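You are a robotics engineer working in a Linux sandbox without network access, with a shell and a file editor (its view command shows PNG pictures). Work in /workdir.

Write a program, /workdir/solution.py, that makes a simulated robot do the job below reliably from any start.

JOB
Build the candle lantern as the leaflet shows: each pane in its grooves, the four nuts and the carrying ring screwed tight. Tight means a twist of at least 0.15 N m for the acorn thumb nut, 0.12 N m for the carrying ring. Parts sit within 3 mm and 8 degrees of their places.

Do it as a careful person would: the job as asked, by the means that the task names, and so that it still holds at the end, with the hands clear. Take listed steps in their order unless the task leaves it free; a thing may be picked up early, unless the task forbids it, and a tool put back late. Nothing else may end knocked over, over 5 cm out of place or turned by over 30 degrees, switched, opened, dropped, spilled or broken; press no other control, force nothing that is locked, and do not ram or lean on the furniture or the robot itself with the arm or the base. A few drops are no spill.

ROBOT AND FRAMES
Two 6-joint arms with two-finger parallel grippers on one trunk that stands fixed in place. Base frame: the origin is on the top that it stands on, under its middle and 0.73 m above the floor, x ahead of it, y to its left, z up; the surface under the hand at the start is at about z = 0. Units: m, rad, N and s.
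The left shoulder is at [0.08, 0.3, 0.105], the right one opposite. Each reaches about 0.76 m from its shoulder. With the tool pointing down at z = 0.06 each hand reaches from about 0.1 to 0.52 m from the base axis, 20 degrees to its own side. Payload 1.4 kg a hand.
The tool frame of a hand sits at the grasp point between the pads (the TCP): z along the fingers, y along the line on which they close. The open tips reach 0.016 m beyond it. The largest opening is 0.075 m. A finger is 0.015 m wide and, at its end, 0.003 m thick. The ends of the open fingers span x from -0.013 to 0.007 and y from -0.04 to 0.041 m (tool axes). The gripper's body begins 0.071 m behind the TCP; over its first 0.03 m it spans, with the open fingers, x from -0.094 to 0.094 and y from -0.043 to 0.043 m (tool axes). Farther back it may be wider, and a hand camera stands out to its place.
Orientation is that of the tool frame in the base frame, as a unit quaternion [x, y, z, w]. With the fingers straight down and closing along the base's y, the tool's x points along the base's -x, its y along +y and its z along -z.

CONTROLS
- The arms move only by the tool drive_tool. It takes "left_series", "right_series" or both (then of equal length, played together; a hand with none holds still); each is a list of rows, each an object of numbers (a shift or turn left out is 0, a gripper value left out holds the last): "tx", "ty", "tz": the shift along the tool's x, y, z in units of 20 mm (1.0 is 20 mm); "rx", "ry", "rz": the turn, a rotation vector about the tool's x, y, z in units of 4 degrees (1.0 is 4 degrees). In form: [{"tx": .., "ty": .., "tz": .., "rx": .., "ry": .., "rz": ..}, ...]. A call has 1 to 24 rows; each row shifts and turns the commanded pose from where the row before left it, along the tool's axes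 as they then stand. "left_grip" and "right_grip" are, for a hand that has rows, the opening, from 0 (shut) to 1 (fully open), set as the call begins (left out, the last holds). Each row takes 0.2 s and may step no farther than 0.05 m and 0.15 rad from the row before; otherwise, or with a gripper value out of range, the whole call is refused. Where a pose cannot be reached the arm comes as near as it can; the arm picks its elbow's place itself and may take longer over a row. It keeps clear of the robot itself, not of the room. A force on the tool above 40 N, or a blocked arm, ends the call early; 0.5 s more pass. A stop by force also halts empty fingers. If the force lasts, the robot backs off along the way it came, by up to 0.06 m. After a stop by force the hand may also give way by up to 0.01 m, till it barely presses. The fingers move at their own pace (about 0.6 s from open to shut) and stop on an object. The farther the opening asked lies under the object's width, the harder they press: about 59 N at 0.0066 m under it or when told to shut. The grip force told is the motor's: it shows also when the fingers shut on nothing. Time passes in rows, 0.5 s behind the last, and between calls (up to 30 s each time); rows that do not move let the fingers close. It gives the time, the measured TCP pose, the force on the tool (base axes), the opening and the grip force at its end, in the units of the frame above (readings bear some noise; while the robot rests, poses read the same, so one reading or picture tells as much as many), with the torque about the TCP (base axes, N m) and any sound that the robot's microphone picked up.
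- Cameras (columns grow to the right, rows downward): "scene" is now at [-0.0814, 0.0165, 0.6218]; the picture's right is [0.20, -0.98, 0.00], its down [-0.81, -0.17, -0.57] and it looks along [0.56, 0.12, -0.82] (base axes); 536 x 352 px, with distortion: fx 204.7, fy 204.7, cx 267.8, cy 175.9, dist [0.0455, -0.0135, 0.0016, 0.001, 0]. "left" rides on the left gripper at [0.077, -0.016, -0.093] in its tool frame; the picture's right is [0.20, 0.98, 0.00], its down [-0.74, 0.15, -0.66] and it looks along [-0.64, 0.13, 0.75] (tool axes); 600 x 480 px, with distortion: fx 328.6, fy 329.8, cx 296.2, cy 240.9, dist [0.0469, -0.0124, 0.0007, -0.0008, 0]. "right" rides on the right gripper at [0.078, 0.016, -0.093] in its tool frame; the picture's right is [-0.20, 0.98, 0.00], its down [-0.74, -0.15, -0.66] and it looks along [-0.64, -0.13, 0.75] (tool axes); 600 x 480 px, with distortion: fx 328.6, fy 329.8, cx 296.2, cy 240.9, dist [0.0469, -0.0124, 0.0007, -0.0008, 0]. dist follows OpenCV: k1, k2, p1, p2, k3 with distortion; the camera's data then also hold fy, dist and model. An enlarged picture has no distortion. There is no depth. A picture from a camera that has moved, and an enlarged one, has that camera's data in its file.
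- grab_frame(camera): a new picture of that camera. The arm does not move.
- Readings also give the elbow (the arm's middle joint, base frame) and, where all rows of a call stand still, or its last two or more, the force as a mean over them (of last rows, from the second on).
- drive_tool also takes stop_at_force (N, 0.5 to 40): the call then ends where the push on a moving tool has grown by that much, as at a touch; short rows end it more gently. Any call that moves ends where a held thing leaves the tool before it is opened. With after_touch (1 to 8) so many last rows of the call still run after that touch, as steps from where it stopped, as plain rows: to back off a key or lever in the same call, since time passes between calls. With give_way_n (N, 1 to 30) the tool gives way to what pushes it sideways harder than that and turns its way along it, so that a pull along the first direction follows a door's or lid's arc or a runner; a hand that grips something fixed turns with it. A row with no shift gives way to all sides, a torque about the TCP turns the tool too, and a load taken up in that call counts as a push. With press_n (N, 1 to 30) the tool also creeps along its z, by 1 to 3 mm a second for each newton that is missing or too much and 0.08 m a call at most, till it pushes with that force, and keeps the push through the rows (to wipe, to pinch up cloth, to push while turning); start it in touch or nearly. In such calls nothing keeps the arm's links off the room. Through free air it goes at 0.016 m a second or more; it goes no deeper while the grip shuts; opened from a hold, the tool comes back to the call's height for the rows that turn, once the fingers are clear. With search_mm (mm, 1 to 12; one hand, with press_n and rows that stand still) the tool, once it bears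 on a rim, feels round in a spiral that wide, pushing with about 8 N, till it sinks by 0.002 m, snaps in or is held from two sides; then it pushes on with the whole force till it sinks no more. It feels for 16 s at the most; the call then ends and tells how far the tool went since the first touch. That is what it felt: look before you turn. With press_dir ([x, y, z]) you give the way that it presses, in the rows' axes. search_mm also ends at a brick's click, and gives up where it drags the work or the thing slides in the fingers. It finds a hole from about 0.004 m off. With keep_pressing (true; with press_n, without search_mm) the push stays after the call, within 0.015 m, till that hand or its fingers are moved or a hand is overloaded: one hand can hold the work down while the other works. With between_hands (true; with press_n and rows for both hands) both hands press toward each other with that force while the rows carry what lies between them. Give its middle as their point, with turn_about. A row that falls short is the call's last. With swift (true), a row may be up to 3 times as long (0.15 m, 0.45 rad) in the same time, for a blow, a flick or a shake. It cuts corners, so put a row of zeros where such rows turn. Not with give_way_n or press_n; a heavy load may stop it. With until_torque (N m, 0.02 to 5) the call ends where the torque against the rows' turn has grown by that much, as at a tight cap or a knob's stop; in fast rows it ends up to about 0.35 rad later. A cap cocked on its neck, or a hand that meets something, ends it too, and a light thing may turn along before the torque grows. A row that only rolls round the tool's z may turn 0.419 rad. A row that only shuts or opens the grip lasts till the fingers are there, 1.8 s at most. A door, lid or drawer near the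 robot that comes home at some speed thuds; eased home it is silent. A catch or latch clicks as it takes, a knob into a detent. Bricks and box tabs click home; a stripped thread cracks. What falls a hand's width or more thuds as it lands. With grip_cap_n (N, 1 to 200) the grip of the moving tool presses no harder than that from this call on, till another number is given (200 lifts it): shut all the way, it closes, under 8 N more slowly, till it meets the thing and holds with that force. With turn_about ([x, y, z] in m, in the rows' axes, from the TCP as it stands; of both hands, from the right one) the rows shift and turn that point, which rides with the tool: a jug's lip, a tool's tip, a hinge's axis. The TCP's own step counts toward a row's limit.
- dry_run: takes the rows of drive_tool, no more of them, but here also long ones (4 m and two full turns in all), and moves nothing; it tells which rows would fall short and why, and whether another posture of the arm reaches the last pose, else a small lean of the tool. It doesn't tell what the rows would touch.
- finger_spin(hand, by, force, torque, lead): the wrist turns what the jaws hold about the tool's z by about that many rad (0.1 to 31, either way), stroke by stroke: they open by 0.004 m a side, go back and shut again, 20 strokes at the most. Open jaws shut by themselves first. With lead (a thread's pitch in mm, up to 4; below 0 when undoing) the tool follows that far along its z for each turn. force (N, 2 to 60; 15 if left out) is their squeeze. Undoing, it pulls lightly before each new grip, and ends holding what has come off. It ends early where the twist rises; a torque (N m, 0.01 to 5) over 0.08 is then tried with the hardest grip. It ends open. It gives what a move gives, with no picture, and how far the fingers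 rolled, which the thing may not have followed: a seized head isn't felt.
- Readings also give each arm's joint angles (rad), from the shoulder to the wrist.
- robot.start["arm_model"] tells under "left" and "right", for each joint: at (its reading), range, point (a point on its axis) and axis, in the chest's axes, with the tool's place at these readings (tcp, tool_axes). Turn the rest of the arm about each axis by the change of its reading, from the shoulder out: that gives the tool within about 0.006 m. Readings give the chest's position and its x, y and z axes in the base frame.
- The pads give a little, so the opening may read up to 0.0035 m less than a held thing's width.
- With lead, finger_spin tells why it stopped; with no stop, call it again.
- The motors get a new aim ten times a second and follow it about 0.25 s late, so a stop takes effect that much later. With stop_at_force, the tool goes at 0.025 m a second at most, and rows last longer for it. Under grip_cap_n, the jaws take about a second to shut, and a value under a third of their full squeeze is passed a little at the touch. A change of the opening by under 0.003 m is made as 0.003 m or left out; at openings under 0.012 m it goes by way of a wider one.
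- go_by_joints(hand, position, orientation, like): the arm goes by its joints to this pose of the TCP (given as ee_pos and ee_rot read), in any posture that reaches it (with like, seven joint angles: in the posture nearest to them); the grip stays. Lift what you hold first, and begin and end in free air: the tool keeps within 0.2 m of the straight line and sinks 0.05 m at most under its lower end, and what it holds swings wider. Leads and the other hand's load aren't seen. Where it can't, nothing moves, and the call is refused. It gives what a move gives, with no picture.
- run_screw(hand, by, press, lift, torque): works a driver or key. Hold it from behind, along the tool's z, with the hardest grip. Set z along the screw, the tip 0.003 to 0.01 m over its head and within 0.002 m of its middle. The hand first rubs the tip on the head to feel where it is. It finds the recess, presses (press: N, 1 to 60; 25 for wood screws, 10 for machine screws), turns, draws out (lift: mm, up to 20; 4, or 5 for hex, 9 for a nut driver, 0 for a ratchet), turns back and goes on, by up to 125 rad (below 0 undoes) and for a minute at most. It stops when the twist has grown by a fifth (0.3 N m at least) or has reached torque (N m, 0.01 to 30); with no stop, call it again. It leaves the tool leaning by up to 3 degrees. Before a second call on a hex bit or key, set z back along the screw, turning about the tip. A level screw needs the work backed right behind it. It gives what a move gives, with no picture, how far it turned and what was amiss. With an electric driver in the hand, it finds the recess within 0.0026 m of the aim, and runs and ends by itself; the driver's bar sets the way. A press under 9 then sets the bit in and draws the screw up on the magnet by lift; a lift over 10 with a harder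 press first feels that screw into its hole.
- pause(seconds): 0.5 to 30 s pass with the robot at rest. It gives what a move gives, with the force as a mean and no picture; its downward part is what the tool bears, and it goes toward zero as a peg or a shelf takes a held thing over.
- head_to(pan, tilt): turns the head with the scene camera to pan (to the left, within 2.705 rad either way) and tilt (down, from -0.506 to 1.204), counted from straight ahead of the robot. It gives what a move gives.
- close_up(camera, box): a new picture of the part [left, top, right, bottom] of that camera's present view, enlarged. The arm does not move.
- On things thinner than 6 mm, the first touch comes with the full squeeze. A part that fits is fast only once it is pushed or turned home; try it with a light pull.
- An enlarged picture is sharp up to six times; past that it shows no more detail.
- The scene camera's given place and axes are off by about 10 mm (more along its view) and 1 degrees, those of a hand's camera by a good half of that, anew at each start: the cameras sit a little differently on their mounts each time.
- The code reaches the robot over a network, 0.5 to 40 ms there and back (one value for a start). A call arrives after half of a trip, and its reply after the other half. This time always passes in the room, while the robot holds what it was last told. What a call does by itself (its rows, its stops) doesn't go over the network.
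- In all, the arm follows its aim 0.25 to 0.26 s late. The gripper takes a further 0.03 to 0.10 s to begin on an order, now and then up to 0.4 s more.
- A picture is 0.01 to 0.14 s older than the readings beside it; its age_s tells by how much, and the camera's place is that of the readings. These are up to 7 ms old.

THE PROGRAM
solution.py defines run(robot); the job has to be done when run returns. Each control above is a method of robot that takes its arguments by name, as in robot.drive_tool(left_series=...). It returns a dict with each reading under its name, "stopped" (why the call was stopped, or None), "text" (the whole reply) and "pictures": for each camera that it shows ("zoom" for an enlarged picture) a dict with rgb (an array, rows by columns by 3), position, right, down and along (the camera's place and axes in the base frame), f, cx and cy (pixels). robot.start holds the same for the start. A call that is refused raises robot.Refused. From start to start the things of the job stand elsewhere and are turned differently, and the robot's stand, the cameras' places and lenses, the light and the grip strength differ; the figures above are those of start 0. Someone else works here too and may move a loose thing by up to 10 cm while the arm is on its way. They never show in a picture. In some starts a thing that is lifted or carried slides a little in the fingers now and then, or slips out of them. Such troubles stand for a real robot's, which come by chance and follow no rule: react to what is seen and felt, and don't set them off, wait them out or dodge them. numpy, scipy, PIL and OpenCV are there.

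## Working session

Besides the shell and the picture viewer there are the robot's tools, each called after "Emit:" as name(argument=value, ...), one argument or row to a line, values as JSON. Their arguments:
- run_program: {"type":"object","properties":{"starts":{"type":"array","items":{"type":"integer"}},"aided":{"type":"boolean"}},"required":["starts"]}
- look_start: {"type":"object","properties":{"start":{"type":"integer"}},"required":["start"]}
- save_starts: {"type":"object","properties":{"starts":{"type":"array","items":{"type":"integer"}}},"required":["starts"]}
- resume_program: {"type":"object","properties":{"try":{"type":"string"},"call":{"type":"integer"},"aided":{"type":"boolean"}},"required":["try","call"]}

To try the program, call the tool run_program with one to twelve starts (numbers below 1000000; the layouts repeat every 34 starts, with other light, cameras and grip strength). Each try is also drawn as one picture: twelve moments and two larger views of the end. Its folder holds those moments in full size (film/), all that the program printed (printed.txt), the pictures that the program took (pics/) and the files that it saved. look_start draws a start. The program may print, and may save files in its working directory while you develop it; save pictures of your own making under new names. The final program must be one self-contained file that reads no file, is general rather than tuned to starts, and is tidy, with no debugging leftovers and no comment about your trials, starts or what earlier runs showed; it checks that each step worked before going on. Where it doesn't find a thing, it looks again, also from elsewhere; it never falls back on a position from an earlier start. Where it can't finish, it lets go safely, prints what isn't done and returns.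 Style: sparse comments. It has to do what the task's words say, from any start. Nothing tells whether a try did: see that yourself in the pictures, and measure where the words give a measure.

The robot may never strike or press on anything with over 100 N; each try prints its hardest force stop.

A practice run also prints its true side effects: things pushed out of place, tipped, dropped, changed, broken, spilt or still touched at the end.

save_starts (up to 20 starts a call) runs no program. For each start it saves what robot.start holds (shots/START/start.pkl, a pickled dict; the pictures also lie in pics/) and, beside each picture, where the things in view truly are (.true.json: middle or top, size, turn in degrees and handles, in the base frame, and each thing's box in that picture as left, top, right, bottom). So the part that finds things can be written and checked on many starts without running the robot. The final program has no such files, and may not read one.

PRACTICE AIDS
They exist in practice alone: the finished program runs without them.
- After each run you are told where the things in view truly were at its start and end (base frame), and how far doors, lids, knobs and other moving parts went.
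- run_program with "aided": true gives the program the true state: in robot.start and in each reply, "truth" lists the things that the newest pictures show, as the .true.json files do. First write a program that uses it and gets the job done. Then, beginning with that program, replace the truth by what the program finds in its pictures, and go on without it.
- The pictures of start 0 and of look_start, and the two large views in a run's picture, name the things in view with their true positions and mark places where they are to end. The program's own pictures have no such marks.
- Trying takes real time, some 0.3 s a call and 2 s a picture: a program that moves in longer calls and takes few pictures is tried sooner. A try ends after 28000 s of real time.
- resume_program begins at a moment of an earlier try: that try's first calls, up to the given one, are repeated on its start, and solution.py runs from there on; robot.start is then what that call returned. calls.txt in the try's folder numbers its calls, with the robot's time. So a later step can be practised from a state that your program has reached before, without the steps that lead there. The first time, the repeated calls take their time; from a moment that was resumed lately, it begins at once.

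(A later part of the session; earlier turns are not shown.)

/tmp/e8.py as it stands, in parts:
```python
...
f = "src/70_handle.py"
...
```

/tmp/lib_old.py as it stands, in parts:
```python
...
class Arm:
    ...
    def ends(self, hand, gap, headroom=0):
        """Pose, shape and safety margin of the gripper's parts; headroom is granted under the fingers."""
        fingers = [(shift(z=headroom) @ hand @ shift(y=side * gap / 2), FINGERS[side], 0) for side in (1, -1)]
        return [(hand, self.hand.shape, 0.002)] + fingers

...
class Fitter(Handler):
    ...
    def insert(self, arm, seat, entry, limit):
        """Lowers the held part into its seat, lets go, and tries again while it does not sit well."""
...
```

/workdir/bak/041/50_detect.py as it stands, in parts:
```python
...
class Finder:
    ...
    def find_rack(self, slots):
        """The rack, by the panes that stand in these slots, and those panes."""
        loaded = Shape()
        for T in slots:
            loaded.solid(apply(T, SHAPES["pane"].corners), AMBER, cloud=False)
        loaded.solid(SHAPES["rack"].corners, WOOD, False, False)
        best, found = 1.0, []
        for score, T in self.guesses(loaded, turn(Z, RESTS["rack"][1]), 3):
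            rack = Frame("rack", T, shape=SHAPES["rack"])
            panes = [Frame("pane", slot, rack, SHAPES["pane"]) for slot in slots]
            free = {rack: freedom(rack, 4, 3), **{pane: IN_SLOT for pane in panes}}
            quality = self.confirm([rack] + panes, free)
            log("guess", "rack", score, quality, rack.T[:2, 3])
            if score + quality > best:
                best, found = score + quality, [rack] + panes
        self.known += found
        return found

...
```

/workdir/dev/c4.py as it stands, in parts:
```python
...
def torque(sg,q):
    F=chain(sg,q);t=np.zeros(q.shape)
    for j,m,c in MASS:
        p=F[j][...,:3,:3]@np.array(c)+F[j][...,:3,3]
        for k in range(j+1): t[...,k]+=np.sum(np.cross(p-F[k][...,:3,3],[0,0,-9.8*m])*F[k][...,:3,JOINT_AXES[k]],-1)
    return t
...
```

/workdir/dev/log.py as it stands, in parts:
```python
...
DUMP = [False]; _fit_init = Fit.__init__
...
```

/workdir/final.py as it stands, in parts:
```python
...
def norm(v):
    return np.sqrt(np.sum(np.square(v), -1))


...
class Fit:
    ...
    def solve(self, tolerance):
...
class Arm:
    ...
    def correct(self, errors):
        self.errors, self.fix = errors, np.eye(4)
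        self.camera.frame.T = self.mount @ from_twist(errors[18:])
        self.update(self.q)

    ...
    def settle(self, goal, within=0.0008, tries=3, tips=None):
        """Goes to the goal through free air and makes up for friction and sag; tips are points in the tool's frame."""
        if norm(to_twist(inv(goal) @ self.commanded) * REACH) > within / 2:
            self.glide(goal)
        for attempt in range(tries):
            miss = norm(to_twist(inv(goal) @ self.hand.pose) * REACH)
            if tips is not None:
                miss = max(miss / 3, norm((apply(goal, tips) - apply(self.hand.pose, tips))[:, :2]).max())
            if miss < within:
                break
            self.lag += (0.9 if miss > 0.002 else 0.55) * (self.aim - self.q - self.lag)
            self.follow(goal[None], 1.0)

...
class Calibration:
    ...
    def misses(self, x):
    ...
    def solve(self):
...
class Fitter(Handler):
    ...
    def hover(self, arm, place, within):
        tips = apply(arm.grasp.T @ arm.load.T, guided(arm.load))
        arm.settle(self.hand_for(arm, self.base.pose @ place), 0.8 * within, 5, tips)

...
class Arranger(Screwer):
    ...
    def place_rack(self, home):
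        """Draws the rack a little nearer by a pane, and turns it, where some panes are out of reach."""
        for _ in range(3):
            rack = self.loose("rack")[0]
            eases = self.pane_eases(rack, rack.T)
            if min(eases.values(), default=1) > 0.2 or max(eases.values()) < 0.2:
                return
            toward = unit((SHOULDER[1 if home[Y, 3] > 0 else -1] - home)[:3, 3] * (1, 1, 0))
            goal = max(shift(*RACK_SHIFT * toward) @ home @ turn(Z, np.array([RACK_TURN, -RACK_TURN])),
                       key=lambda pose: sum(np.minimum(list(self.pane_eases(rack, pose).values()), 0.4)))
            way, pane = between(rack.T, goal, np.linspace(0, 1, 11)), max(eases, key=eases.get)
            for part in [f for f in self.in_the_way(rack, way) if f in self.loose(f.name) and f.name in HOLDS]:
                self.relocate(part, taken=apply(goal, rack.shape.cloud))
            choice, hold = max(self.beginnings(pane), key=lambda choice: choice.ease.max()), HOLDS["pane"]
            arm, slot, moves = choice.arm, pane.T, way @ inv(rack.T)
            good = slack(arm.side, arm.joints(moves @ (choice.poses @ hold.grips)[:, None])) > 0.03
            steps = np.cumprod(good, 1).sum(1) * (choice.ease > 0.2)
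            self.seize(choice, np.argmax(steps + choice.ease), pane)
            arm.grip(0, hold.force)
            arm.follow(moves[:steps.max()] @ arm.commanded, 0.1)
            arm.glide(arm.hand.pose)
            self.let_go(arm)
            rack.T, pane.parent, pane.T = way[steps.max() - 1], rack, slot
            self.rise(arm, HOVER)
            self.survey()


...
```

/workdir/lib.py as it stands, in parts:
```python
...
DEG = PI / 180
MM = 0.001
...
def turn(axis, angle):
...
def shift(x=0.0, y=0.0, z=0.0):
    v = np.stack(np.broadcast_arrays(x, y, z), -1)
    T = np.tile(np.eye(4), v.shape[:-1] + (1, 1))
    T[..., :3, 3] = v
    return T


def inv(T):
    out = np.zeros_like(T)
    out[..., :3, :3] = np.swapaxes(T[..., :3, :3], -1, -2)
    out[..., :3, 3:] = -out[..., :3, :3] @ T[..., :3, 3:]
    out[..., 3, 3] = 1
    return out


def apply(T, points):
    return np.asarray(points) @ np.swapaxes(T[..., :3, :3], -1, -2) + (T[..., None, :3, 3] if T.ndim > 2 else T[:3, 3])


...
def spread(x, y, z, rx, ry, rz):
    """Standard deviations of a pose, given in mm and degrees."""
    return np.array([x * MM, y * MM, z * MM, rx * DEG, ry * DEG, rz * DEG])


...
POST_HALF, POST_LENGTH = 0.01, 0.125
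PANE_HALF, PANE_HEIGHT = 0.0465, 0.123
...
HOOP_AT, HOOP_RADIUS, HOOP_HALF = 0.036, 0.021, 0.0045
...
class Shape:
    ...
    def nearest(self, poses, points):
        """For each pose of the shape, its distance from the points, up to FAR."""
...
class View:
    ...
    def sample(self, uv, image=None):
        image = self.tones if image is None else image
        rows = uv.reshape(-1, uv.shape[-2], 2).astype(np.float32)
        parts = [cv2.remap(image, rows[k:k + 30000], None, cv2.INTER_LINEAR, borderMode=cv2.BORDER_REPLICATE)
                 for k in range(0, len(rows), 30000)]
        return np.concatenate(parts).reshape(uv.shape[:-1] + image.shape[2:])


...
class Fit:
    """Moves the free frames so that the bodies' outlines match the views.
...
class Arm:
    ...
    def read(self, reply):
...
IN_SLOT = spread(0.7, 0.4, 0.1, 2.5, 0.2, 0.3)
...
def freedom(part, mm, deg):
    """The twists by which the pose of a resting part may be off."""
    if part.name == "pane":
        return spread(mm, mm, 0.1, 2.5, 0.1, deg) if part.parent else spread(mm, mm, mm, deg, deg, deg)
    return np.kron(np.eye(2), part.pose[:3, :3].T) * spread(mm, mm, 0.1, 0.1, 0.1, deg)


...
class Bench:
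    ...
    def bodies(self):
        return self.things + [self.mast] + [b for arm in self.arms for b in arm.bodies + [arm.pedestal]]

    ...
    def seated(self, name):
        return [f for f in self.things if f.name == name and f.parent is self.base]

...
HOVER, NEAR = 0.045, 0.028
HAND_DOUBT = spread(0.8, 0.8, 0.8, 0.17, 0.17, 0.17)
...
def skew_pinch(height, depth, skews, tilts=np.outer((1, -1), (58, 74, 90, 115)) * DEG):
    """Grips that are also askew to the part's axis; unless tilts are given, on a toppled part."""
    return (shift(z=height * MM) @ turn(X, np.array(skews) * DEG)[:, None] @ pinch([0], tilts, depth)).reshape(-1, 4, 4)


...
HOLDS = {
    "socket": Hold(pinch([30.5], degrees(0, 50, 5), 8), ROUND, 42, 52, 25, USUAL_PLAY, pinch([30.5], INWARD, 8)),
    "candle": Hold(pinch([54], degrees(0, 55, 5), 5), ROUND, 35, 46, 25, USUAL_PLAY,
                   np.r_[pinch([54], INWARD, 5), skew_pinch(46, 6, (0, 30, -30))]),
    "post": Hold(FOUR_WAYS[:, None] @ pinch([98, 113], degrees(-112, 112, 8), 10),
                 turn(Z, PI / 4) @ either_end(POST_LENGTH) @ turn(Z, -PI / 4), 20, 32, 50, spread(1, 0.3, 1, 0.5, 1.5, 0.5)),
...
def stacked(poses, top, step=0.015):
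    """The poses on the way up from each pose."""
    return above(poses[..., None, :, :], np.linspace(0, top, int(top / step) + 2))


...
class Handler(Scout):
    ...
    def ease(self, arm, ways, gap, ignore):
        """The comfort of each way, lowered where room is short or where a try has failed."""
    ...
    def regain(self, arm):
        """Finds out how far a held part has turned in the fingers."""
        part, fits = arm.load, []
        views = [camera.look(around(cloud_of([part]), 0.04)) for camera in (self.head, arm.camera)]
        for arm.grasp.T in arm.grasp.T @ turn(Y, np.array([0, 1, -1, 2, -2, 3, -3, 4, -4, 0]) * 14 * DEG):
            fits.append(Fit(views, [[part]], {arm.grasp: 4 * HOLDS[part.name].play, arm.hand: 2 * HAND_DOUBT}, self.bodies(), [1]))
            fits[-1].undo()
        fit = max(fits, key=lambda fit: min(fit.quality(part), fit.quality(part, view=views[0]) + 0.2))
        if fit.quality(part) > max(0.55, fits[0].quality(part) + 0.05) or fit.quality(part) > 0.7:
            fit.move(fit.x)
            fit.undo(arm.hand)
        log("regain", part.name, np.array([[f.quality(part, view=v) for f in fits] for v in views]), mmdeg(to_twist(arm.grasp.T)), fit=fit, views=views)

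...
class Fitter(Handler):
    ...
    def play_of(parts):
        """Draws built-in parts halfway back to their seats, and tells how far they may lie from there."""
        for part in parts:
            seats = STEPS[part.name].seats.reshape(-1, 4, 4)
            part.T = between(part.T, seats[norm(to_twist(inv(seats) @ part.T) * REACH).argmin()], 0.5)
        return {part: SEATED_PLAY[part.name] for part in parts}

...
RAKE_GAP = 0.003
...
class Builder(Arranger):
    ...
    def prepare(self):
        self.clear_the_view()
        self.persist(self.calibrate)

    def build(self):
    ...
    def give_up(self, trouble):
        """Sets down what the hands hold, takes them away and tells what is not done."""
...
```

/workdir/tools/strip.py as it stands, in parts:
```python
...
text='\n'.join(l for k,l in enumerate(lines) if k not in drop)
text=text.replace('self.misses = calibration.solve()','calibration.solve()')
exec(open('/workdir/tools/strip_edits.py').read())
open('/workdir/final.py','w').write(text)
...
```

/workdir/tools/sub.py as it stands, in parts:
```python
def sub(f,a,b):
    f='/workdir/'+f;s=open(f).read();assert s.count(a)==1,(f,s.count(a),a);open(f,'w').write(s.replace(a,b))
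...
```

```bash
cd /workdir; cat src/65_scout.py src/75_fit.py src/77_screw.py; sed -n 262,300p src/40_arm.py
```

```text
# ------------------------------------------------------------- close looks

class Scout(Bench):
    """Looks at parts, and for them, with the hand cameras."""

    def watch(self, observer, point, across, dip=0.2):
        """Brings the free hand's camera to where it best sees a shift of the point across its view."""
        holder = self.other(observer)
        swept = [cloud_of(holder.bodies[:3] + holder.links[2:]) - [0, 0, h] for h in (-0.025, 0.05, 0.1, 0.15)]
        points = np.vstack([self.obstacles(observer)] + swept)
        for distances, roll, stray, count in (((0.15, 0.32), 0.9, 0, 200), ((0.15, 0.42), PI, 0.65, 1200)):
            q = self.vantages(observer, point, distances, roll, stray)
            eyes = (observer.frames(q)[-1] @ observer.camera.frame.T)[:, :3, 3]
            rays = unit(point - eyes)
            rating = (-abs(rays @ across) - abs(rays[:, 2] + dip) - 1.5 * norm(point - eyes)
                      - 0.15 * norm((q - observer.q) * LEVERS))
            best = np.argsort(-rating)[:count]
            best = best[observer.clearance(q[best], points) > 0.02][:40]
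            if len(best) >= 5:
                break
        solids = Solids([f for f in self.bodies() if f not in observer.bodies])
        marks = point + [(0, 0, h) for h in (-0.04, -0.025, -0.01, 0.01, 0.03)]
        for k in best:
            rating[k] += 2 * np.mean(solids.cast(eyes[k], marks)[0] > norm(marks - eyes[k]) - 0.025)
        if len(best):
            self.travel(observer, q[best[rating[best].argmax()]])
        return len(best) > 0

    def peer(self, point, across=np.zeros(3)):
        """Brings the camera of the nearer hand over a point."""
        arm = self.left if point[Y] > 0 else self.right
        if norm(self.other(arm).hand.pose[:3, 3] - point) < 0.25:
            self.park(self.other(arm))
        self.watch(arm, point, across, 0.7)
        return arm

    def examine(self, part):
        """Finds out how a part lies, if it may have toppled."""
        if part.name not in self.lost or part.name not in (*TOPPLED, "pane") or part.parent is not None:
            return
        arm = self.peer(centre(part), part.pose[:3, Z] * (part.name != "pane") * [1, 1, 0])
        view = arm.camera.look(around(cloud_of([part]), 0.035))
        log("examine", part.name, dump=(view, self.bodies(), part))
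        with contextlib.suppress(Trouble):
            for found in Finder(view, [f for f in self.bodies() if f is not part]).find(part.name, 1, True):
                part.T = found.T
        if part.name == "candle" and is_toppled(part):
            ends = part.T @ either_end(CANDLE_HEIGHT)
            wicks = apply(ends, [(0, 0, CANDLE_HEIGHT + h) for h in (0.003, 0.004, 0.005, 0.006)])
            shades = [view.sample(view.project(around(wick, 0.001))[None])[..., 0].min() for wick in wicks]
            part.T = ends[np.argmin(shades)]
            log("wick", shades)
        log("examined", part.name, centre(part), lean_of(part.T) / DEG)

    def search(self, name):
        """Looks all over the table for a part that the scene camera does not show, first where it may be hidden."""
        spots = table_grid(0.02) + [0, 0, 0.012]
        spots = spots[(abs(spots[:, X] - 0.32) < 0.26) & (abs(spots[:, Y]) < 0.55)]
        spots = spots[np.min([f.shape.distance(apply(inv(f.pose), spots)) for f in self.bodies()], 0) > 0.008]
        last = self.lost.get(name, self.base).pose[:3, 3]
        costs = norm((spots - last)[:, :2]) * np.where(Finder(self.head.take(), self.bodies()).shows(spots), 3, 1)
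        for _ in range(10):
            spot = spots[costs.argmin()]
            finder = Finder(self.peer(spot).camera.take(), self.bodies())
            found = finder.find(name, 1, True)
            log("search", name, spot, [centre(f) for f in found], dump=(finder.view, self.bodies(), None))
            if found:
                self.things += found
                return found
            costs += norm(spots - spot) < np.where(finder.shows(spots), 0.12, 0.04)
        raise Trouble(f"no {name} is to be seen")
# ------------------------------------------------------------ fitting parts

# How far built-in parts can lie from their places.
SEATED_PLAY = {"post": spread(0.5, 0.5, 0.1, 0.3, 0.3, 3), "roof": spread(0.5, 0.5, 0.3, 0.1, 0.1, 0.4)}
# The points of a part that have to meet their guides, where that is not just its middle.
GUIDED = {"pane": np.array([(-PANE_HALF, 0, 0), (PANE_HALF, 0, 0)]), "roof": CORNERS[:, :3, 3]}
# Where to aim in each try, along and across the tool's heading: a part that is held up slides away from the wrist.
PECKS = MM * np.array([(-0.8, 0), (-1, 0), (-1, 0.8), (-1, -0.8), (-2, 0), (0.3, 0), (-1, 1.6), (-1, -1.6), (-3, 0), (1.3, 0)])


def guided(part):
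    return GUIDED.get(part.name, np.zeros((1, 3)))


class Fitter(Handler):
    """Lines held parts up by sight and lowers them into their seats. Places are poses in the base's frame."""

    def lantern(self):
        """The built-in parts by which the cameras find the lantern."""
        return [self.base] + self.seated("post") + self.seated("roof")

    @staticmethod
    def play_of(parts):
        """Draws built-in parts halfway back to their seats, and tells how far they may lie from there."""
        for part in parts:
            seats = STEPS[part.name].seats.reshape(-1, 4, 4)
            part.T = between(part.T, seats[norm(to_twist(inv(seats) @ part.T) * REACH).argmin()], 0.5)
        return {part: SEATED_PLAY[part.name] for part in parts}

    def inspect(self, arm, doubt, limit):
        """Fits the held part and the lantern in the pictures, from more sides until the doubt is under the limit."""
        part, observer, lantern = arm.load, self.other(arm), self.lantern()
        focus, points = part.pose[:3, 3], cloud_of(lantern + [part])
        near = points[norm(points - focus) < 0.11]
        views = [arm.camera.look(np.r_[near, cloud_of([part])]), self.head.look(points)]
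        if self.watching and observer.camera.sees(focus, 40):
            views.append(observer.snapshot(near))
        play = self.play_of(lantern[1:])
        for attempt in range(3):
            free = {arm.grasp: doubt * HOLDS[part.name].play, arm.hand: 2 * doubt * HAND_DOUBT,
                    self.base: freedom(self.base, doubt, 0.5 * doubt), self.head.frame: 0.4 * HAND_DOUBT,
                    **{view.frame: 4 * HAND_DOUBT for view in views[2:]}, **play}
            fit = Fit(views, [[part], lantern], free, self.bodies())
            size, direction = max((fit.doubt(part, self.base, p) for p in apply(part.pose, guided(part))), key=lambda d: d[0])
            good = min(fit.quality(part), fit.quality(*lantern)) > 0.5
            log("inspect", part.name, [round(fit.quality(*g, view=v), 2) for g in ([part], lantern) for v in views], size * 1000,
                *map(mmdeg, (fit.scales @ fit.x).reshape(-1, 6)[:3]), fit=fit, views=views)
            if (good and size < limit) or attempt == 2 or not self.watch(observer, focus, direction):
                break
            self.watching = True
            fit.undo()
            views.append(observer.snapshot(near))
        fit.undo(*([self.head.frame] if good else fit.frames))
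        arm.trust()
        return good

    def miss(self, arm, place):
        """How far the held part's guided points lie from where they belong: sideways and upward."""
        off = apply(inv(self.base.pose) @ arm.load.pose, guided(arm.load)) - apply(place, guided(arm.load))
        log("miss", mmdeg(to_twist(inv(self.base.pose @ place) @ arm.load.pose)), arm.force)
        return norm(off[:, :2]).max(), off[:, Z].max()

    def look_again(self, arm, doubt, limit):
        if not self.inspect(arm, doubt, limit) and not self.inspect(arm, 5, limit):
            raise Trouble(f"the {arm.load.name} or the lantern is not where it was")
        if norm(to_twist(arm.grasp.T)[3:]) > 10 * DEG:
            raise Trouble(f"the {arm.load.name} has turned in the fingers")

    def line_up(self, arm, place, doubt, limit, within):
        """Holds the part at this place in free air, and looks until it hangs there."""
        for attempt in range(3):
            self.hover(arm, place, within)
            self.look_again(arm, doubt, limit)
            if self.miss(arm, place)[0] < within:
                return
            doubt = 0.7
        self.hover(arm, place, within)

    def hover(self, arm, place, within):
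        tips = apply(arm.grasp.T @ arm.load.T, guided(arm.load))
        arm.settle(self.hand_for(arm, self.base.pose @ place), 0.8 * within, 5, tips)

    def lower(self, arm, place, pace=0.1, **options):
        """Moves the part to this place; tells how far it stays off."""
        arm.glide(self.hand_for(arm, self.base.pose @ place), pace, **options)
        sideways, upward = self.miss(arm, place)
        return max(0.7 * sideways, upward)

    def heading(self, arm):
        return unit((inv(self.base.pose) @ arm.hand.pose)[:3, Z] * [1, 1, 0])

    def enter(self, arm, seat, entry, limit, depths):
        """Brings the held part into the guide that it meets at the entry height, feeling whether it is held up."""
        self.line_up(arm, above(seat, entry + 0.014), 2, limit, 0.008)
        ahead = self.heading(arm)
        for k, (along, across) in enumerate(PECKS * limit / 0.0003):
            aim = shift(*along * ahead + across * np.cross([0, 0, 1], ahead)) @ above(seat, entry)
            self.line_up(arm, above(aim, 0.005), 3 if k else 0.7, limit, 3 * limit)
            log("peck", along * 1000, across * 1000)
            if all(self.lower(arm, above(aim, -depth)) < 0.0025 + 0.5 * max(0, depth - entry) for depth in depths):
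                return
            self.lower(arm, above(aim, 0.007))
        raise Trouble(f"the {arm.load.name} does not go in")

    def grooves_at(self, seat):
        """The pane's seat as the two posts really stand, and half the distance between the grooves' floors."""
        marks = np.vstack([apply(inv(seat) @ f.T, [(0.0075, 0, POST_LENGTH), (0, 0.0075, POST_LENGTH)]) for f in self.seated("post")])
        nominal = np.array([(-1, 0), (1, 0)]) * (ROD_AT - 0.0075)
        a, b = nominal + np.clip(marks[cdist(nominal, marks[:, :2]).argmin(1), :2] - nominal, -0.0015, 0.0015)
        return seat @ flat(*(a + b) / 2, np.arctan2(*(b - a)[::-1])), norm(b - a) / 2 + 0.0025

    def enter_grooves(self, arm, seat, entry, limit):
        """Dips the pane's corner next to the wrist into its groove, leans on that and brings the other corner in."""
        side = np.copysign(1, self.heading(arm) @ seat[:3, X])
        self.line_up(arm, above(seat, ROD_TOP + 0.012 - FLOOR), 2, limit, 0.002)
        for across in MM * np.array([0, 0, 0.8, -0.8, 1.5, -1.5]):
            slot, room = self.grooves_at(seat)
            log("slot", mmdeg(to_twist(inv(seat) @ slot)), room * 1000, side, across * 1000)
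            way = [slot @ shift(side * (gap * MM - room), across, entry + height * MM) @ turn(Y, -side * lean * DEG) @ shift(side * PANE_HALF)
                   for gap, height, lean in ((1.5, 5, 5), (1.5, -4, 5), (-1, -5.5, 5), (-1, -13, 4), (0.3, -15, 0))]
            self.line_up(arm, way[0], 0.7, limit, 3 * limit)
            if all(self.lower(arm, place) < 0.0042 for place in way[1:]):
                self.look_again(arm, 1.5, 2 * limit)
                if max(self.miss(arm, way[-1])) < 0.004:
                    return slot
            self.lower(arm, above(way[0], 0.003))
        raise Trouble("the pane does not go in")

    def sits(self, part, seat, within=0.0022):
        """Checks by sight that a part that was let go lies in its seat."""
        others = [f for f in self.lantern() if f is not part]
        points, top = cloud_of(others + [part]), apply(part.pose, part.shape.corners.max(0) * [0, 0, 1])
        views = [self.head.look(points)] + [arm.snapshot(points) for arm in self.arms if arm.camera.sees(top, 20)]
        ring = part.name == "ring"
        free = {part: spread(1, 1, 2.5, 0.5, 0.5, 2 + 6 * ring), self.base: freedom(self.base, 1, 0.5), self.head.frame: 0.4 * HAND_DOUBT,
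                **{view.frame: 4 * HAND_DOUBT for view in views[1:]}, **self.play_of(others[1:])}
        fits = []
        for part.T in part.T @ turn(Z, degrees(0, 150 * ring, 30)):
            fits.append(Fit(views, [[part], others], free, self.bodies()))
            fits[-1].undo()
            if fits[-1].quality(part) > 0.75:
                break
        fit = max(fits, key=lambda fit: fit.quality(part))
        fit.move(fit.x)
        fit.undo(self.head.frame)
        off = to_twist(inv(seat) @ part.T)
        log("sits", part.name, fit.quality(part), mmdeg(off), fit=fit, views=views)
        if fit.quality(part) < 0.4:
            part.attach(None)
            raise Lost(part, "is not in its seat")
        return norm(off[:2]) < 0.003 and off[Z] < within

    def feel_guides(self, arm, seat):
        """Takes it that the guides hold the part upright over its seat, wherever the hand was thought to be."""
        pose = inv(self.base.pose @ seat) @ arm.load.pose
        arm.hand.T = self.hand_for(arm, self.base.pose @ seat @ flat(0, 0, yaw_of(pose), pose[2, 3]))
        arm.trust()

    def slide_down(self, arm, seat):
        """Lowers a long part along its guides until it is nearly home, as long as it keeps sinking."""
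        before, left = 2, 1
        while left < before - 0.001:
            before, left = left, self.lower(arm, above(seat, 0.014), 0.25, stop_at_force=20)
            self.feel_guides(arm, seat)
            if left < 0.008:
                return
        raise Trouble(f"the {arm.load.name} does not go home")

    def leave(self, arm, seat):
        """Lets the part go in its seat and tells whether it sits well."""
        part = arm.load
        part.attach(self.base)
        part.T = seat
        self.let_go(arm)
        self.rise(arm, HOVER)
        return self.sits(part, seat)

    def put_home(self, arm, seat):
        """Lowers a part that is in its guides into its seat, lets go, and tries again while it does not sit well."""
        part = arm.load
        # A post's foot has to pass inside the base's rim, and then leaves the panes most room when pushed against it.
        swing = 0.016 * np.array([0, 0, 0, -1, 1, 0]) * (part.name == "post")
        outward = shift(z=POST_LENGTH) @ from_twist(swing) @ shift(z=-POST_LENGTH)
        for attempt in range(3):
            if part.name in PASSED_BY_HAND:
                self.slide_down(arm, seat)
                self.lower(arm, above(seat @ inv(outward), 0.009))
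            self.lower(arm, above(seat @ inv(outward), -0.003))
            self.lower(arm, above(seat @ outward, -0.001))
            grip = inv(part.pose) @ arm.hand.pose
            if self.leave(arm, seat):
                return
            self.pick(arm, part, grip)
        raise Trouble(f"the {part.name} does not sit well")
# -------------------------------------------------------- screwing parts on

THREADS, PITCH = {"nut": 0.006, "ring": 0.0044}, 0.001
# The twist that ends a firm stroke and that stroke's length; a twist that friction alone never gives.
FIRM, SURE_TWIST = {"nut": (0.3, 35 * DEG), "ring": (0.2, 22 * DEG)}, 0.36
FIRST_TURN = turn(Z, -degrees(0, 60, 30))
STROKE_ANGLES = degrees(0, 355, 5)
# The grips for turning, an opening that clears the part all round, and the angle after which it can be gripped again.
TURNING = {"nut": (pinch([15], degrees(15, 50, 5), 7), 0.032, 1e-3),
           "ring": (hoop_pinch(degrees(40, 70, 5)), 0.058, PI / 2)}


def longest_run(good):
    """First index and length of the longest run of true values around a circle."""
    lengths = np.cumprod([np.roll(good, -k) for k in range(len(good))], 0).sum(0)
    return lengths.argmax(), lengths.max()


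class Strokes:
    """Turns a part clockwise with a hand that swings to and fro between two angles about the part's axis."""

    def __init__(self, arm, part, grip, first, last, at):
        self.arm, self.part, self.grip, self.axis = arm, part, grip, part.pose
        self.first, self.last, self.at = first, last, at
        self.turned = 0
        self.depth = part.T[2, 3] - SEAT_HEIGHT[part.name]

    def swing(self, angle, pace, press=0, **options):
        sunk = min(self.turned / (2 * PI) * PITCH, max(self.depth, 0))
        way = above(self.axis, -sunk - press) @ turn(Z, -np.linspace(self.at, angle, 30)) @ self.grip
        stopped = self.arm.follow(way, pace, **options)
        self.at = angle - wrap(angle + yaw_of(inv(self.axis) @ self.arm.hand.pose @ inv(self.grip)))
        return stopped

    def stroke(self, force, torque, pace, most, press=0):
        """One stroke, aimed lower by the press so that the lantern stays put; tells whether the twist stopped it."""
        _, gap, period = TURNING[self.part.name]
        begin = self.first + (self.turned - self.first) % period
        if self.swing(begin, 1.0):
            raise Trouble(f"the hand cannot turn the {self.part.name}")
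        self.arm.grip(0, force)
        gripped = 0.005 < self.arm.gap < gap - 0.006
        if gripped and press:
            self.swing(begin, pace, press)
        before = self.arm.gap, self.arm.torque[2], self.arm.force[2]
        stopped = gripped and self.swing(min(self.last, begin + most), pace, press, until_torque=torque)
        self.turned, twist = self.turned + self.at - begin, self.arm.torque[Z]
        log("stroke", force, round(before[0] * 1000, 1), round((self.at - begin) / DEG), round(self.turned / 2 / PI, 2), bool(stopped), before[1], self.arm.torque[2], before[2], self.arm.force)
        if press:
            self.swing(self.at, pace)
        self.arm.grip(gap)
        if not gripped:
            raise Trouble(f"the fingers missed the {self.part.name}")
        return "torque" in str(stopped) or (press > 0 and twist > SURE_TWIST)

    def run_down(self):
        """Turns lightly until the part is snug, then firmly until well over the twist that it needs stops the hand."""
        for _ in range(80):
            if self.turned > 2 * PI * (self.depth / PITCH + 1.5) or self.stroke(15, 0.1, 1.0, PI):
                break
        torque, length = FIRM[self.part.name]
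        return any(self.stroke(59, torque, 0.3, length, 0.005) for _ in range(6))


class Screwer(Fitter):
    """Starts the nuts and the ring on their threads and tightens them."""

    def start_thread(self, arm, seat):
        part = arm.load
        self.park(self.other(arm))
        way = self.hand_for(arm, self.base.pose @ above(seat, -0.002) @ turn(Z, -degrees(0, 60, 5)))
        arm.follow(way, 0.5, until_torque=0.15)
        if self.miss(arm, seat)[0] > 0.003:
            arm.follow(way[::-1], 0.5)
            raise Trouble(f"the {part.name} does not take the thread")
        self.leave(arm, seat @ turn(Z, yaw_of(inv(self.base.pose @ seat) @ part.pose)))

    def plan_strokes(self, part):
        """The arm, the grip, the two angles of the longest stroke, and the angle at which to come and go."""
        grips, gap, period = TURNING[part.name]
        plans = []
        for arm, grip in itertools.product(self.arms, grips):
            tools = part.pose @ turn(Z, -STROKE_ANGLES) @ grip
            ease = self.ease(arm, above(tools[:, None], np.array([-THREADS[part.name], 0])), gap, [part])
            first, count = longest_run(ease > 0.35)
            angles = STROKE_ANGLES[1] * (first + np.arange(count))
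            if count > 1 and angles[-1] - angles[0] > period + 9 * DEG:
                entry = self.ease(arm, stacked(np.roll(tools, -first, 0)[:count], HOVER), gap, [part])
                worth = min(angles[-1] - angles[0], period + 20 * DEG if period > 1 else PI) - 0.3 * np.arccos(-grip[2, 2])
                plans.append((worth * (entry.max() > 0.2), arm, grip, angles[0], angles[-1], angles[entry.argmax()]))
        if not plans or max(plan[0] for plan in plans) <= 0:
            raise Trouble(f"no arm can turn the {part.name}")
        return max(plans, key=first_of)[1:]

    def tighten(self, part):
        seat = flat(*part.T[:2, 3], yaw_of(part.T), SEAT_HEIGHT[part.name])
        part.T = above(seat, part.T[2, 3] - seat[2, 3])
        arm, grip, first, last, entry = self.plan_strokes(part)
        log("strokes", arm.name, np.arccos(-grip[2, 2]) / DEG, (last - first) / DEG, (entry - first) / DEG, part.T[2, 3] - seat[2, 3])
        if not self.approach(arm, part, turn(Z, -entry) @ grip, TURNING[part.name][1]):
            raise Trouble(f"the fingers missed the {part.name}")
        strokes = Strokes(arm, part, grip, first, last, entry)
        try:
            tight = strokes.run_down()
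            strokes.swing(entry, 1.0)
        finally:
            part.T = above(part.T, -min(strokes.turned / (2 * PI) * PITCH, strokes.depth)) @ turn(Z, -strokes.turned)
        self.rise(arm, HOVER)
        if not (self.sits(part, seat @ turn(Z, -strokes.turned), 0.003) and tight):
            raise Trouble(f"the {part.name} does not go tight")
            some = [s for s in self.sightings if s[0] is owner]
            if not some:
                continue
            _, q, place, seen, weight = map(np.array, zip(*some))
            if owner:
                e = errors[owner]
                camera = owner.frames(q, e[:, None])[-1] @ (owner.mount @ from_twist(e[:, 18:]))[:, None]
            else:
                camera = (self.head.told @ from_twist(head))[:, None]
            out.append((weight @ to_twist(inv(targets[:, place] @ seen) @ camera)[..., None])[..., 0])
        for arm, seen, weight in self.mounts:
            out.append((to_twist(inv(seen) @ arm.mount @ from_twist(errors[arm][:, 18:])) @ weight.T)[:, None])
        return np.concatenate(out, 1)

    def solve(self):
        places = np.ravel([(*f.T[:2, 3], yaw_of(f.T)) for f in self.targets])
        sigma = np.r_[ARM_ERRORS, ARM_ERRORS, HEAD_ERRORS, np.tile([0.05, 0.05, 0.3], len(self.targets))]
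        x = np.concatenate([arm.errors for arm in self.arms] + [self.head_error, places])
        mean = np.r_[np.zeros(len(x) - len(places)), places]
        for tolerance in (100, 20, 5, 4):
            misses = self.misses(x + np.r_[np.zeros((1, len(x))), np.diag(sigma * 1e-3)])
            trust = 1 / np.sqrt(1 + np.sum(misses[0] ** 2, 1, keepdims=True) / tolerance ** 2)
            J = ((misses[1:] - misses[0]) * trust * 1e3).reshape(len(x), -1)
            gradient = J @ (misses[0] * trust).ravel() + (x - mean) / np.maximum(sigma, 1e-9)
            x = x - sigma * np.linalg.solve(J @ J.T + np.eye(len(x)), gradient)
        errors, self.head_error, places = self.split(x)
        for target, place in zip(self.targets, places.reshape(-1, 3)):
            target.T = flat(*place)
        self.head.frame.T = self.head.told @ from_twist(self.head_error)
        for arm in self.arms:
            arm.correct(errors[arm])
        return norm(misses[0])
```

```bash
cd /workdir; grep -n -A9 "def on_level" src/30_vision.py; grep -n "HOOP_RADIUS" src/*.py; cat > /tmp/e.py <<'E'
import sys,re;sys.path.insert(0,'/workdir/tools')
from sub import *
sub('src/40_arm.py','''        for attempt in range(tries):''','''        for _ in range(tries):''')
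sub('src/40_arm.py','''            arm.correct(errors[arm])
        return norm(misses[0])''','''            arm.correct(errors[arm])''')
sub('src/60_bench.py','self.misses = calibration.solve()','calibration.solve()')
sub('src/75_fit.py','''        for attempt in range(3):
            self.hover(''','''        for _ in range(3):
            self.hover(''')
sub('src/75_fit.py','''        for attempt in range(3):
            if part.name in PASSED''','''        for _ in range(3):
            if part.name in PASSED''')
sub('src/77_screw.py','''        before = self.arm.gap, self.arm.torque[2], self.arm.force[2]
''','')
sub('src/77_screw.py','''round(before[0] * 1000, 1), ''','')
sub('src/77_screw.py','''before[1], self.arm.torque[2], before[2], ''','self.arm.torque[2], ')
E
python3 /tmp/e.py; ./build.sh; python3 tools/strip.py; awk 'length>130{print FILENAME": "FNR": "$0}' final.py; grep -n "arm.force\|self.force\|\.force" final.py
```

```text
47:    def on_level(self, uv, z):
48-        """Where the rays through these pixels meet the height z."""
49-        matrix = np.array([[self.f[0], 0, self.centre[0]], [0, self.f[1], self.centre[1]], [0, 0, 1]])
50-        p = cv2.undistortPoints(np.asarray(uv, float).reshape(-1, 1, 2), matrix, self.dist)[:, 0]
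51-        T = self.frame.pose
52-        ray = np.c_[p, np.ones(len(p))] @ T[:3, :3].T
53-        return T[:3, 3] + ray * ((z - T[2, 3]) / np.minimum(ray[:, 2], -1e-3))[:, None]
54-
55-    def sample(self, uv, image=None):
56-        image = self.tones if image is None else image
src/20_shapes.py:12:HOOP_AT, HOOP_RADIUS, HOOP_HALF = 0.036, 0.021, 0.0045
unused def on_level
unused global HOOP_RADIUS
2812 lines; longest 142 ; over 130: 10
final.py: 1231:         fit = Fit([self.view], [[rack] + panes], {rack: freedom(rack, 4, 3), **{pane: IN_SLOT for pane in panes}}, self.known, [1])
final.py: 1728:     "roof": Hold(ROUND[:6, None] @ pinch([59.5], degrees(0, 50, 5), 0), FOUR_WAYS, 40, 54, 59, spread(1.5, 0.4, 1.5, 0.7, 3, 0.7)),
final.py: 1730:                 np.r_[pinch([15], INWARD[1:], 7), skew_pinch(14, 9.5, (0, 35, -35, 90)), skew_pinch(15, 7, (20, -20), degrees(0, 45, 15))]),
final.py: 2018:             fits.append(Fit(views, [[part]], {arm.grasp: 4 * HOLDS[part.name].play, arm.hand: 2 * HAND_DOUBT}, self.bodies(), [1]))
final.py: 2035:         x, y, z, pitch, yaw, roll = self.rng.uniform((0.22, -0.15, 0.2, 0.6, -1.2, -1.7), (0.48, 0.15, 0.42, 2.9, 1.2, 1.7), (1200, 6)).T
final.py: 2230:         marks = np.vstack([apply(inv(seat) @ f.T, [(0.0075, 0, POST_LENGTH), (0, 0.0075, POST_LENGTH)]) for f in self.seated("post")])
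final.py: 2241:             way = [slot @ shift(side * (gap * MM - room), across, entry + height * MM) @ turn(Y, -side * lean * DEG) @ shift(side * PANE_HALF)
final.py: 2257:         free = {part: spread(1, 1, 2.5, 0.5, 0.5, 2 + 6 * ring), self.base: freedom(self.base, 1, 0.5), self.head.frame: 0.4 * HAND_DOUBT,
final.py: 2549:         before, after = (norm((ends[:, :2, 3] - (0.3, 0)) * (1, 0.5)) + np.maximum(0.022 - self.base.shape.nearest(ends, fixed), 0)
final.py: 2602:         ease = np.minimum(self.ease(arm, stacked(hooks, HOVER), RAKE_GAP, ()), self.ease(arm, pulls @ hooks[:, None], RAKE_GAP, [post]))
874:        self.force = np.array(reply[self.name + "_ft_force"])
1689:        self.width, self.gap, self.force, self.play = np.multiply(width, MM), gap * MM, force, play
1903:        arm.grip(0, SLANT_FORCE if slant else hold.force)
1944:            arm.grip(0, hold.force)
2635:            arm.grip(0, hold.force)
```

```bash
cd /workdir; sed -n 1,60p final.py; grep -n '#' final.py | grep -v '# -----' | cut -c1-170
```

```text
"""Builds the candle lantern: socket, candle, posts, panes, roof, nuts, ring.

Every part has a shape model whose outline is fitted to the pictures. The arms
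are calibrated against the lantern base, and each part is lined up by sight
before it is lowered into its place.
"""
import contextlib
import functools
import itertools
import operator
import os

os.environ.setdefault("OMP_NUM_THREADS", "1")
os.environ.setdefault("OPENBLAS_NUM_THREADS", "1")

import cv2
import numpy as np
from scipy.linalg import block_diag
from scipy.sparse.csgraph import dijkstra
from scipy.spatial import ConvexHull
from scipy.spatial.distance import cdist
from scipy.spatial.transform import Rotation

cv2.setNumThreads(1)
PI = np.pi
DEG = PI / 180
MM = 0.001
X, Y, Z = 0, 1, 2
first_of = operator.itemgetter(0)


class Trouble(Exception):
    """A step did not work out."""


# ---------------------------------------------------------------- geometry

def turn(axis, angle):
    angle = np.asarray(angle, float)
    T = np.zeros(angle.shape + (4, 4))
    i, j = (axis + 1) % 3, (axis + 2) % 3
    T[..., axis, axis] = T[..., 3, 3] = 1
    T[..., i, i] = T[..., j, j] = np.cos(angle)
    T[..., j, i] = np.sin(angle)
    T[..., i, j] = -T[..., j, i]
    return T


def shift(x=0.0, y=0.0, z=0.0):
    v = np.stack(np.broadcast_arrays(x, y, z), -1)
    T = np.tile(np.eye(4), v.shape[:-1] + (1, 1))
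    T[..., :3, 3] = v
    return T


def inv(T):
    out = np.zeros_like(T)
    out[..., :3, :3] = np.swapaxes(T[..., :3, :3], -1, -2)
    out[..., :3, 3:] = -out[..., :3, :3] @ T[..., :3, 3:]
    out[..., 3, 3] = 1
389:# The mast and the pedestal with the margins that the controller keeps from them.
412:# Which way brightness and warmth change when leaving a material for the background.
757:# Standard deviations of joint offsets, joint give under weight, the shoulder's place and the camera's mount.
902:                step = to_twist(inv(pose) @ goal).round(4)  # the controller's resolution
972:        # The controller keeps the hand off the robot by its own readings.
1059:# How each thing stands on the table, in all the turns that change its look, and how small parts lie after a fall.
1065:# Colour is sought near the top of a candle, as its side may be in the shade, and off the middle of a pane, which may glare.
1067:# How a pane comes to rest over its slot: straight, cocked, or leaning on a neighbour.
1735:# A nut in a flat grip is set down on the rim of its foot, from where it rights itself.
1870:        # A post that lies shifted along its length still shows half of its outline in place.
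2130:# How far built-in parts can lie from their places.
2132:# The points of a part that have to meet their guides, where that is not just its middle.
2134:# Where to aim in each try, along and across the tool's heading: a part that is held up slides away from the wrist.
2302:        # A post's foot has to pass inside the base's rim, and then leaves the panes most room when pushed against it.
2321:# The twist that ends a firm stroke and that stroke's length; a twist that friction alone never gives.
2325:# The grips for turning, an opening that clears the part all round, and the angle after which it can be gripped again.
```

```bash
cd /workdir; cat > /tmp/e.py <<'E'
import sys,re;sys.path.insert(0,'/workdir/tools')
from sub import *
t=open('src/30_vision.py').read();a=t.index('    def on_level');b=t.index('    def sample(self, uv');open('src/30_vision.py','w').write(t[:a]+t[b:])
sub('src/20_shapes.py','HOOP_AT, HOOP_RADIUS, HOOP_HALF = 0.036, 0.021, 0.0045','HOOP_AT, HOOP_HALF = 0.036, 0.0045')
sub('src/50_detect.py','''        fit = Fit([self.view], [[rack] + panes], {rack: freedom(rack, 4, 3), **{pane: IN_SLOT for pane in panes}}, self.known, [1])
''','''        free = {rack: freedom(rack, 4, 3), **{pane: IN_SLOT for pane in panes}}
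        fit = Fit([self.view], [[rack] + panes], free, self.known, [1])
''')
sub('src/70_handle.py','''FOUR_WAYS, 40, 54, 59, spread(1.5''','''FOUR_WAYS, 40, 54, 59,
                 spread(1.5''')
sub('src/70_handle.py','''(0, 35, -35, 90)), skew_pinch(15''','''(0, 35, -35, 90)),
                      skew_pinch(15''')
sub('src/70_handle.py','''        for arm.grasp.T in arm.grasp.T @ turn(Y, np.array([0, 1, -1, 2, -2, 3, -3, 4, -4, 0]) * 14 * DEG):
            fits.append(Fit(views, [[part]], {arm.grasp: 4 * HOLDS[part.name].play, arm.hand: 2 * HAND_DOUBT}, self.bodies(), [1]))
''','''        free = {arm.grasp: 4 * HOLDS[part.name].play, arm.hand: 2 * HAND_DOUBT}
        for arm.grasp.T in arm.grasp.T @ turn(Y, np.array([0, 1, -1, 2, -2, 3, -3, 4, -4, 0]) * 14 * DEG):
            fits.append(Fit(views, [[part]], free, self.bodies(), [1]))
''')
sub('src/70_handle.py','''        x, y, z, pitch, yaw, roll = self.rng.uniform((0.22, -0.15, 0.2, 0.6, -1.2, -1.7), (0.48, 0.15, 0.42, 2.9, 1.2, 1.7), (1200, 6)).T
''','''        low, high = (0.22, -0.15, 0.2, 0.6, -1.2, -1.7), (0.48, 0.15, 0.42, 2.9, 1.2, 1.7)
        x, y, z, pitch, yaw, roll = self.rng.uniform(low, high, (1200, 6)).T
''')
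sub('src/75_fit.py','''        marks = np.vstack([apply(inv(seat) @ f.T, [(0.0075, 0, POST_LENGTH), (0, 0.0075, POST_LENGTH)]) for f in self.seated("post")])
''','''        mouths = [(0.0075, 0, POST_LENGTH), (0, 0.0075, POST_LENGTH)]
        marks = np.vstack([apply(inv(seat) @ f.T, mouths) for f in self.seated("post")])
''')
sub('src/75_fit.py','''entry + height * MM) @ turn(Y, -side * lean * DEG) @ shift(side * PANE_HALF)
''','''entry + height * MM)
                   @ turn(Y, -side * lean * DEG) @ shift(side * PANE_HALF)
''')
sub('src/75_fit.py','''self.base: freedom(self.base, 1, 0.5), self.head.frame: 0.4 * HAND_DOUBT,
                **{view.frame: 4 * HAND_DOUBT for view in views[1:]}, **self.play_of(others[1:])}''','''self.base: freedom(self.base, 1, 0.5),
                self.head.frame: 0.4 * HAND_DOUBT, **{view.frame: 4 * HAND_DOUBT for view in views[1:]},
                **self.play_of(others[1:])}''')
sub('src/78_site.py','''        before, after = (norm((ends[:, :2, 3] - (0.3, 0)) * (1, 0.5)) + np.maximum(0.022 - self.base.shape.nearest(ends, fixed), 0)
                         for ends''','''        before, after = (norm((ends[:, :2, 3] - (0.3, 0)) * (1, 0.5))
                         + np.maximum(0.022 - self.base.shape.nearest(ends, fixed), 0) for ends''')
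sub('src/78_site.py','''        ease = np.minimum(self.ease(arm, stacked(hooks, HOVER), RAKE_GAP, ()), self.ease(''','''        ease = np.minimum(self.ease(arm, stacked(hooks, HOVER), RAKE_GAP, ()),
                          self.ease(''')
E
python3 /tmp/e.py; cat > tools/strip_edits.py <<'E'
text=text.replace('''        self.force = np.array(reply[self.name + "_ft_force"])\n''','')
E
cat > dev/r8.py <<'E'
@guarded
def run(robot):
    DUMP[0] = False; BAD[0] = 8
    b = Builder(robot)
    persist = b.persist
    def cut(action, *a):
        if len(b.seated("post")) > 0 or time.time() - T0 > 960: raise SystemError("enough %d" % robot.n)
        persist(action, *a)
    Builder.persist = lambda s, *a: cut(*a)
    try:
        b.prepare()
        b.build()
    except SystemError as e:
        print(e)
    except b.troubles as trouble:
        b.give_up(trouble)
E
./build.sh dev/log.py dev/r8.py; python3 tools/strip.py; grep -n "\.dist\b" final.py | head -3; cp lib.py /tmp/lib_at_test.py
(TOUR=1 T=150 W=1 nohup python3 dev/fake.py 31 24 21 17 20 15 25 29 30 27 0 1 2 3 4 5 6 7 8 9 10 11 12 13 14 16 18 19 22 23 26 32 33 > /tmp/fall.txt 2>&1 &) ; sleep 20; cut -c1-300 /tmp/fall.txt
```

```text
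2812 lines; longest 130 ; over 130: 0
427:        self.dist = np.array(picture.get("dist", np.zeros(5)), float)
443:        k1, k2, p1, p2, _ = self.dist
```

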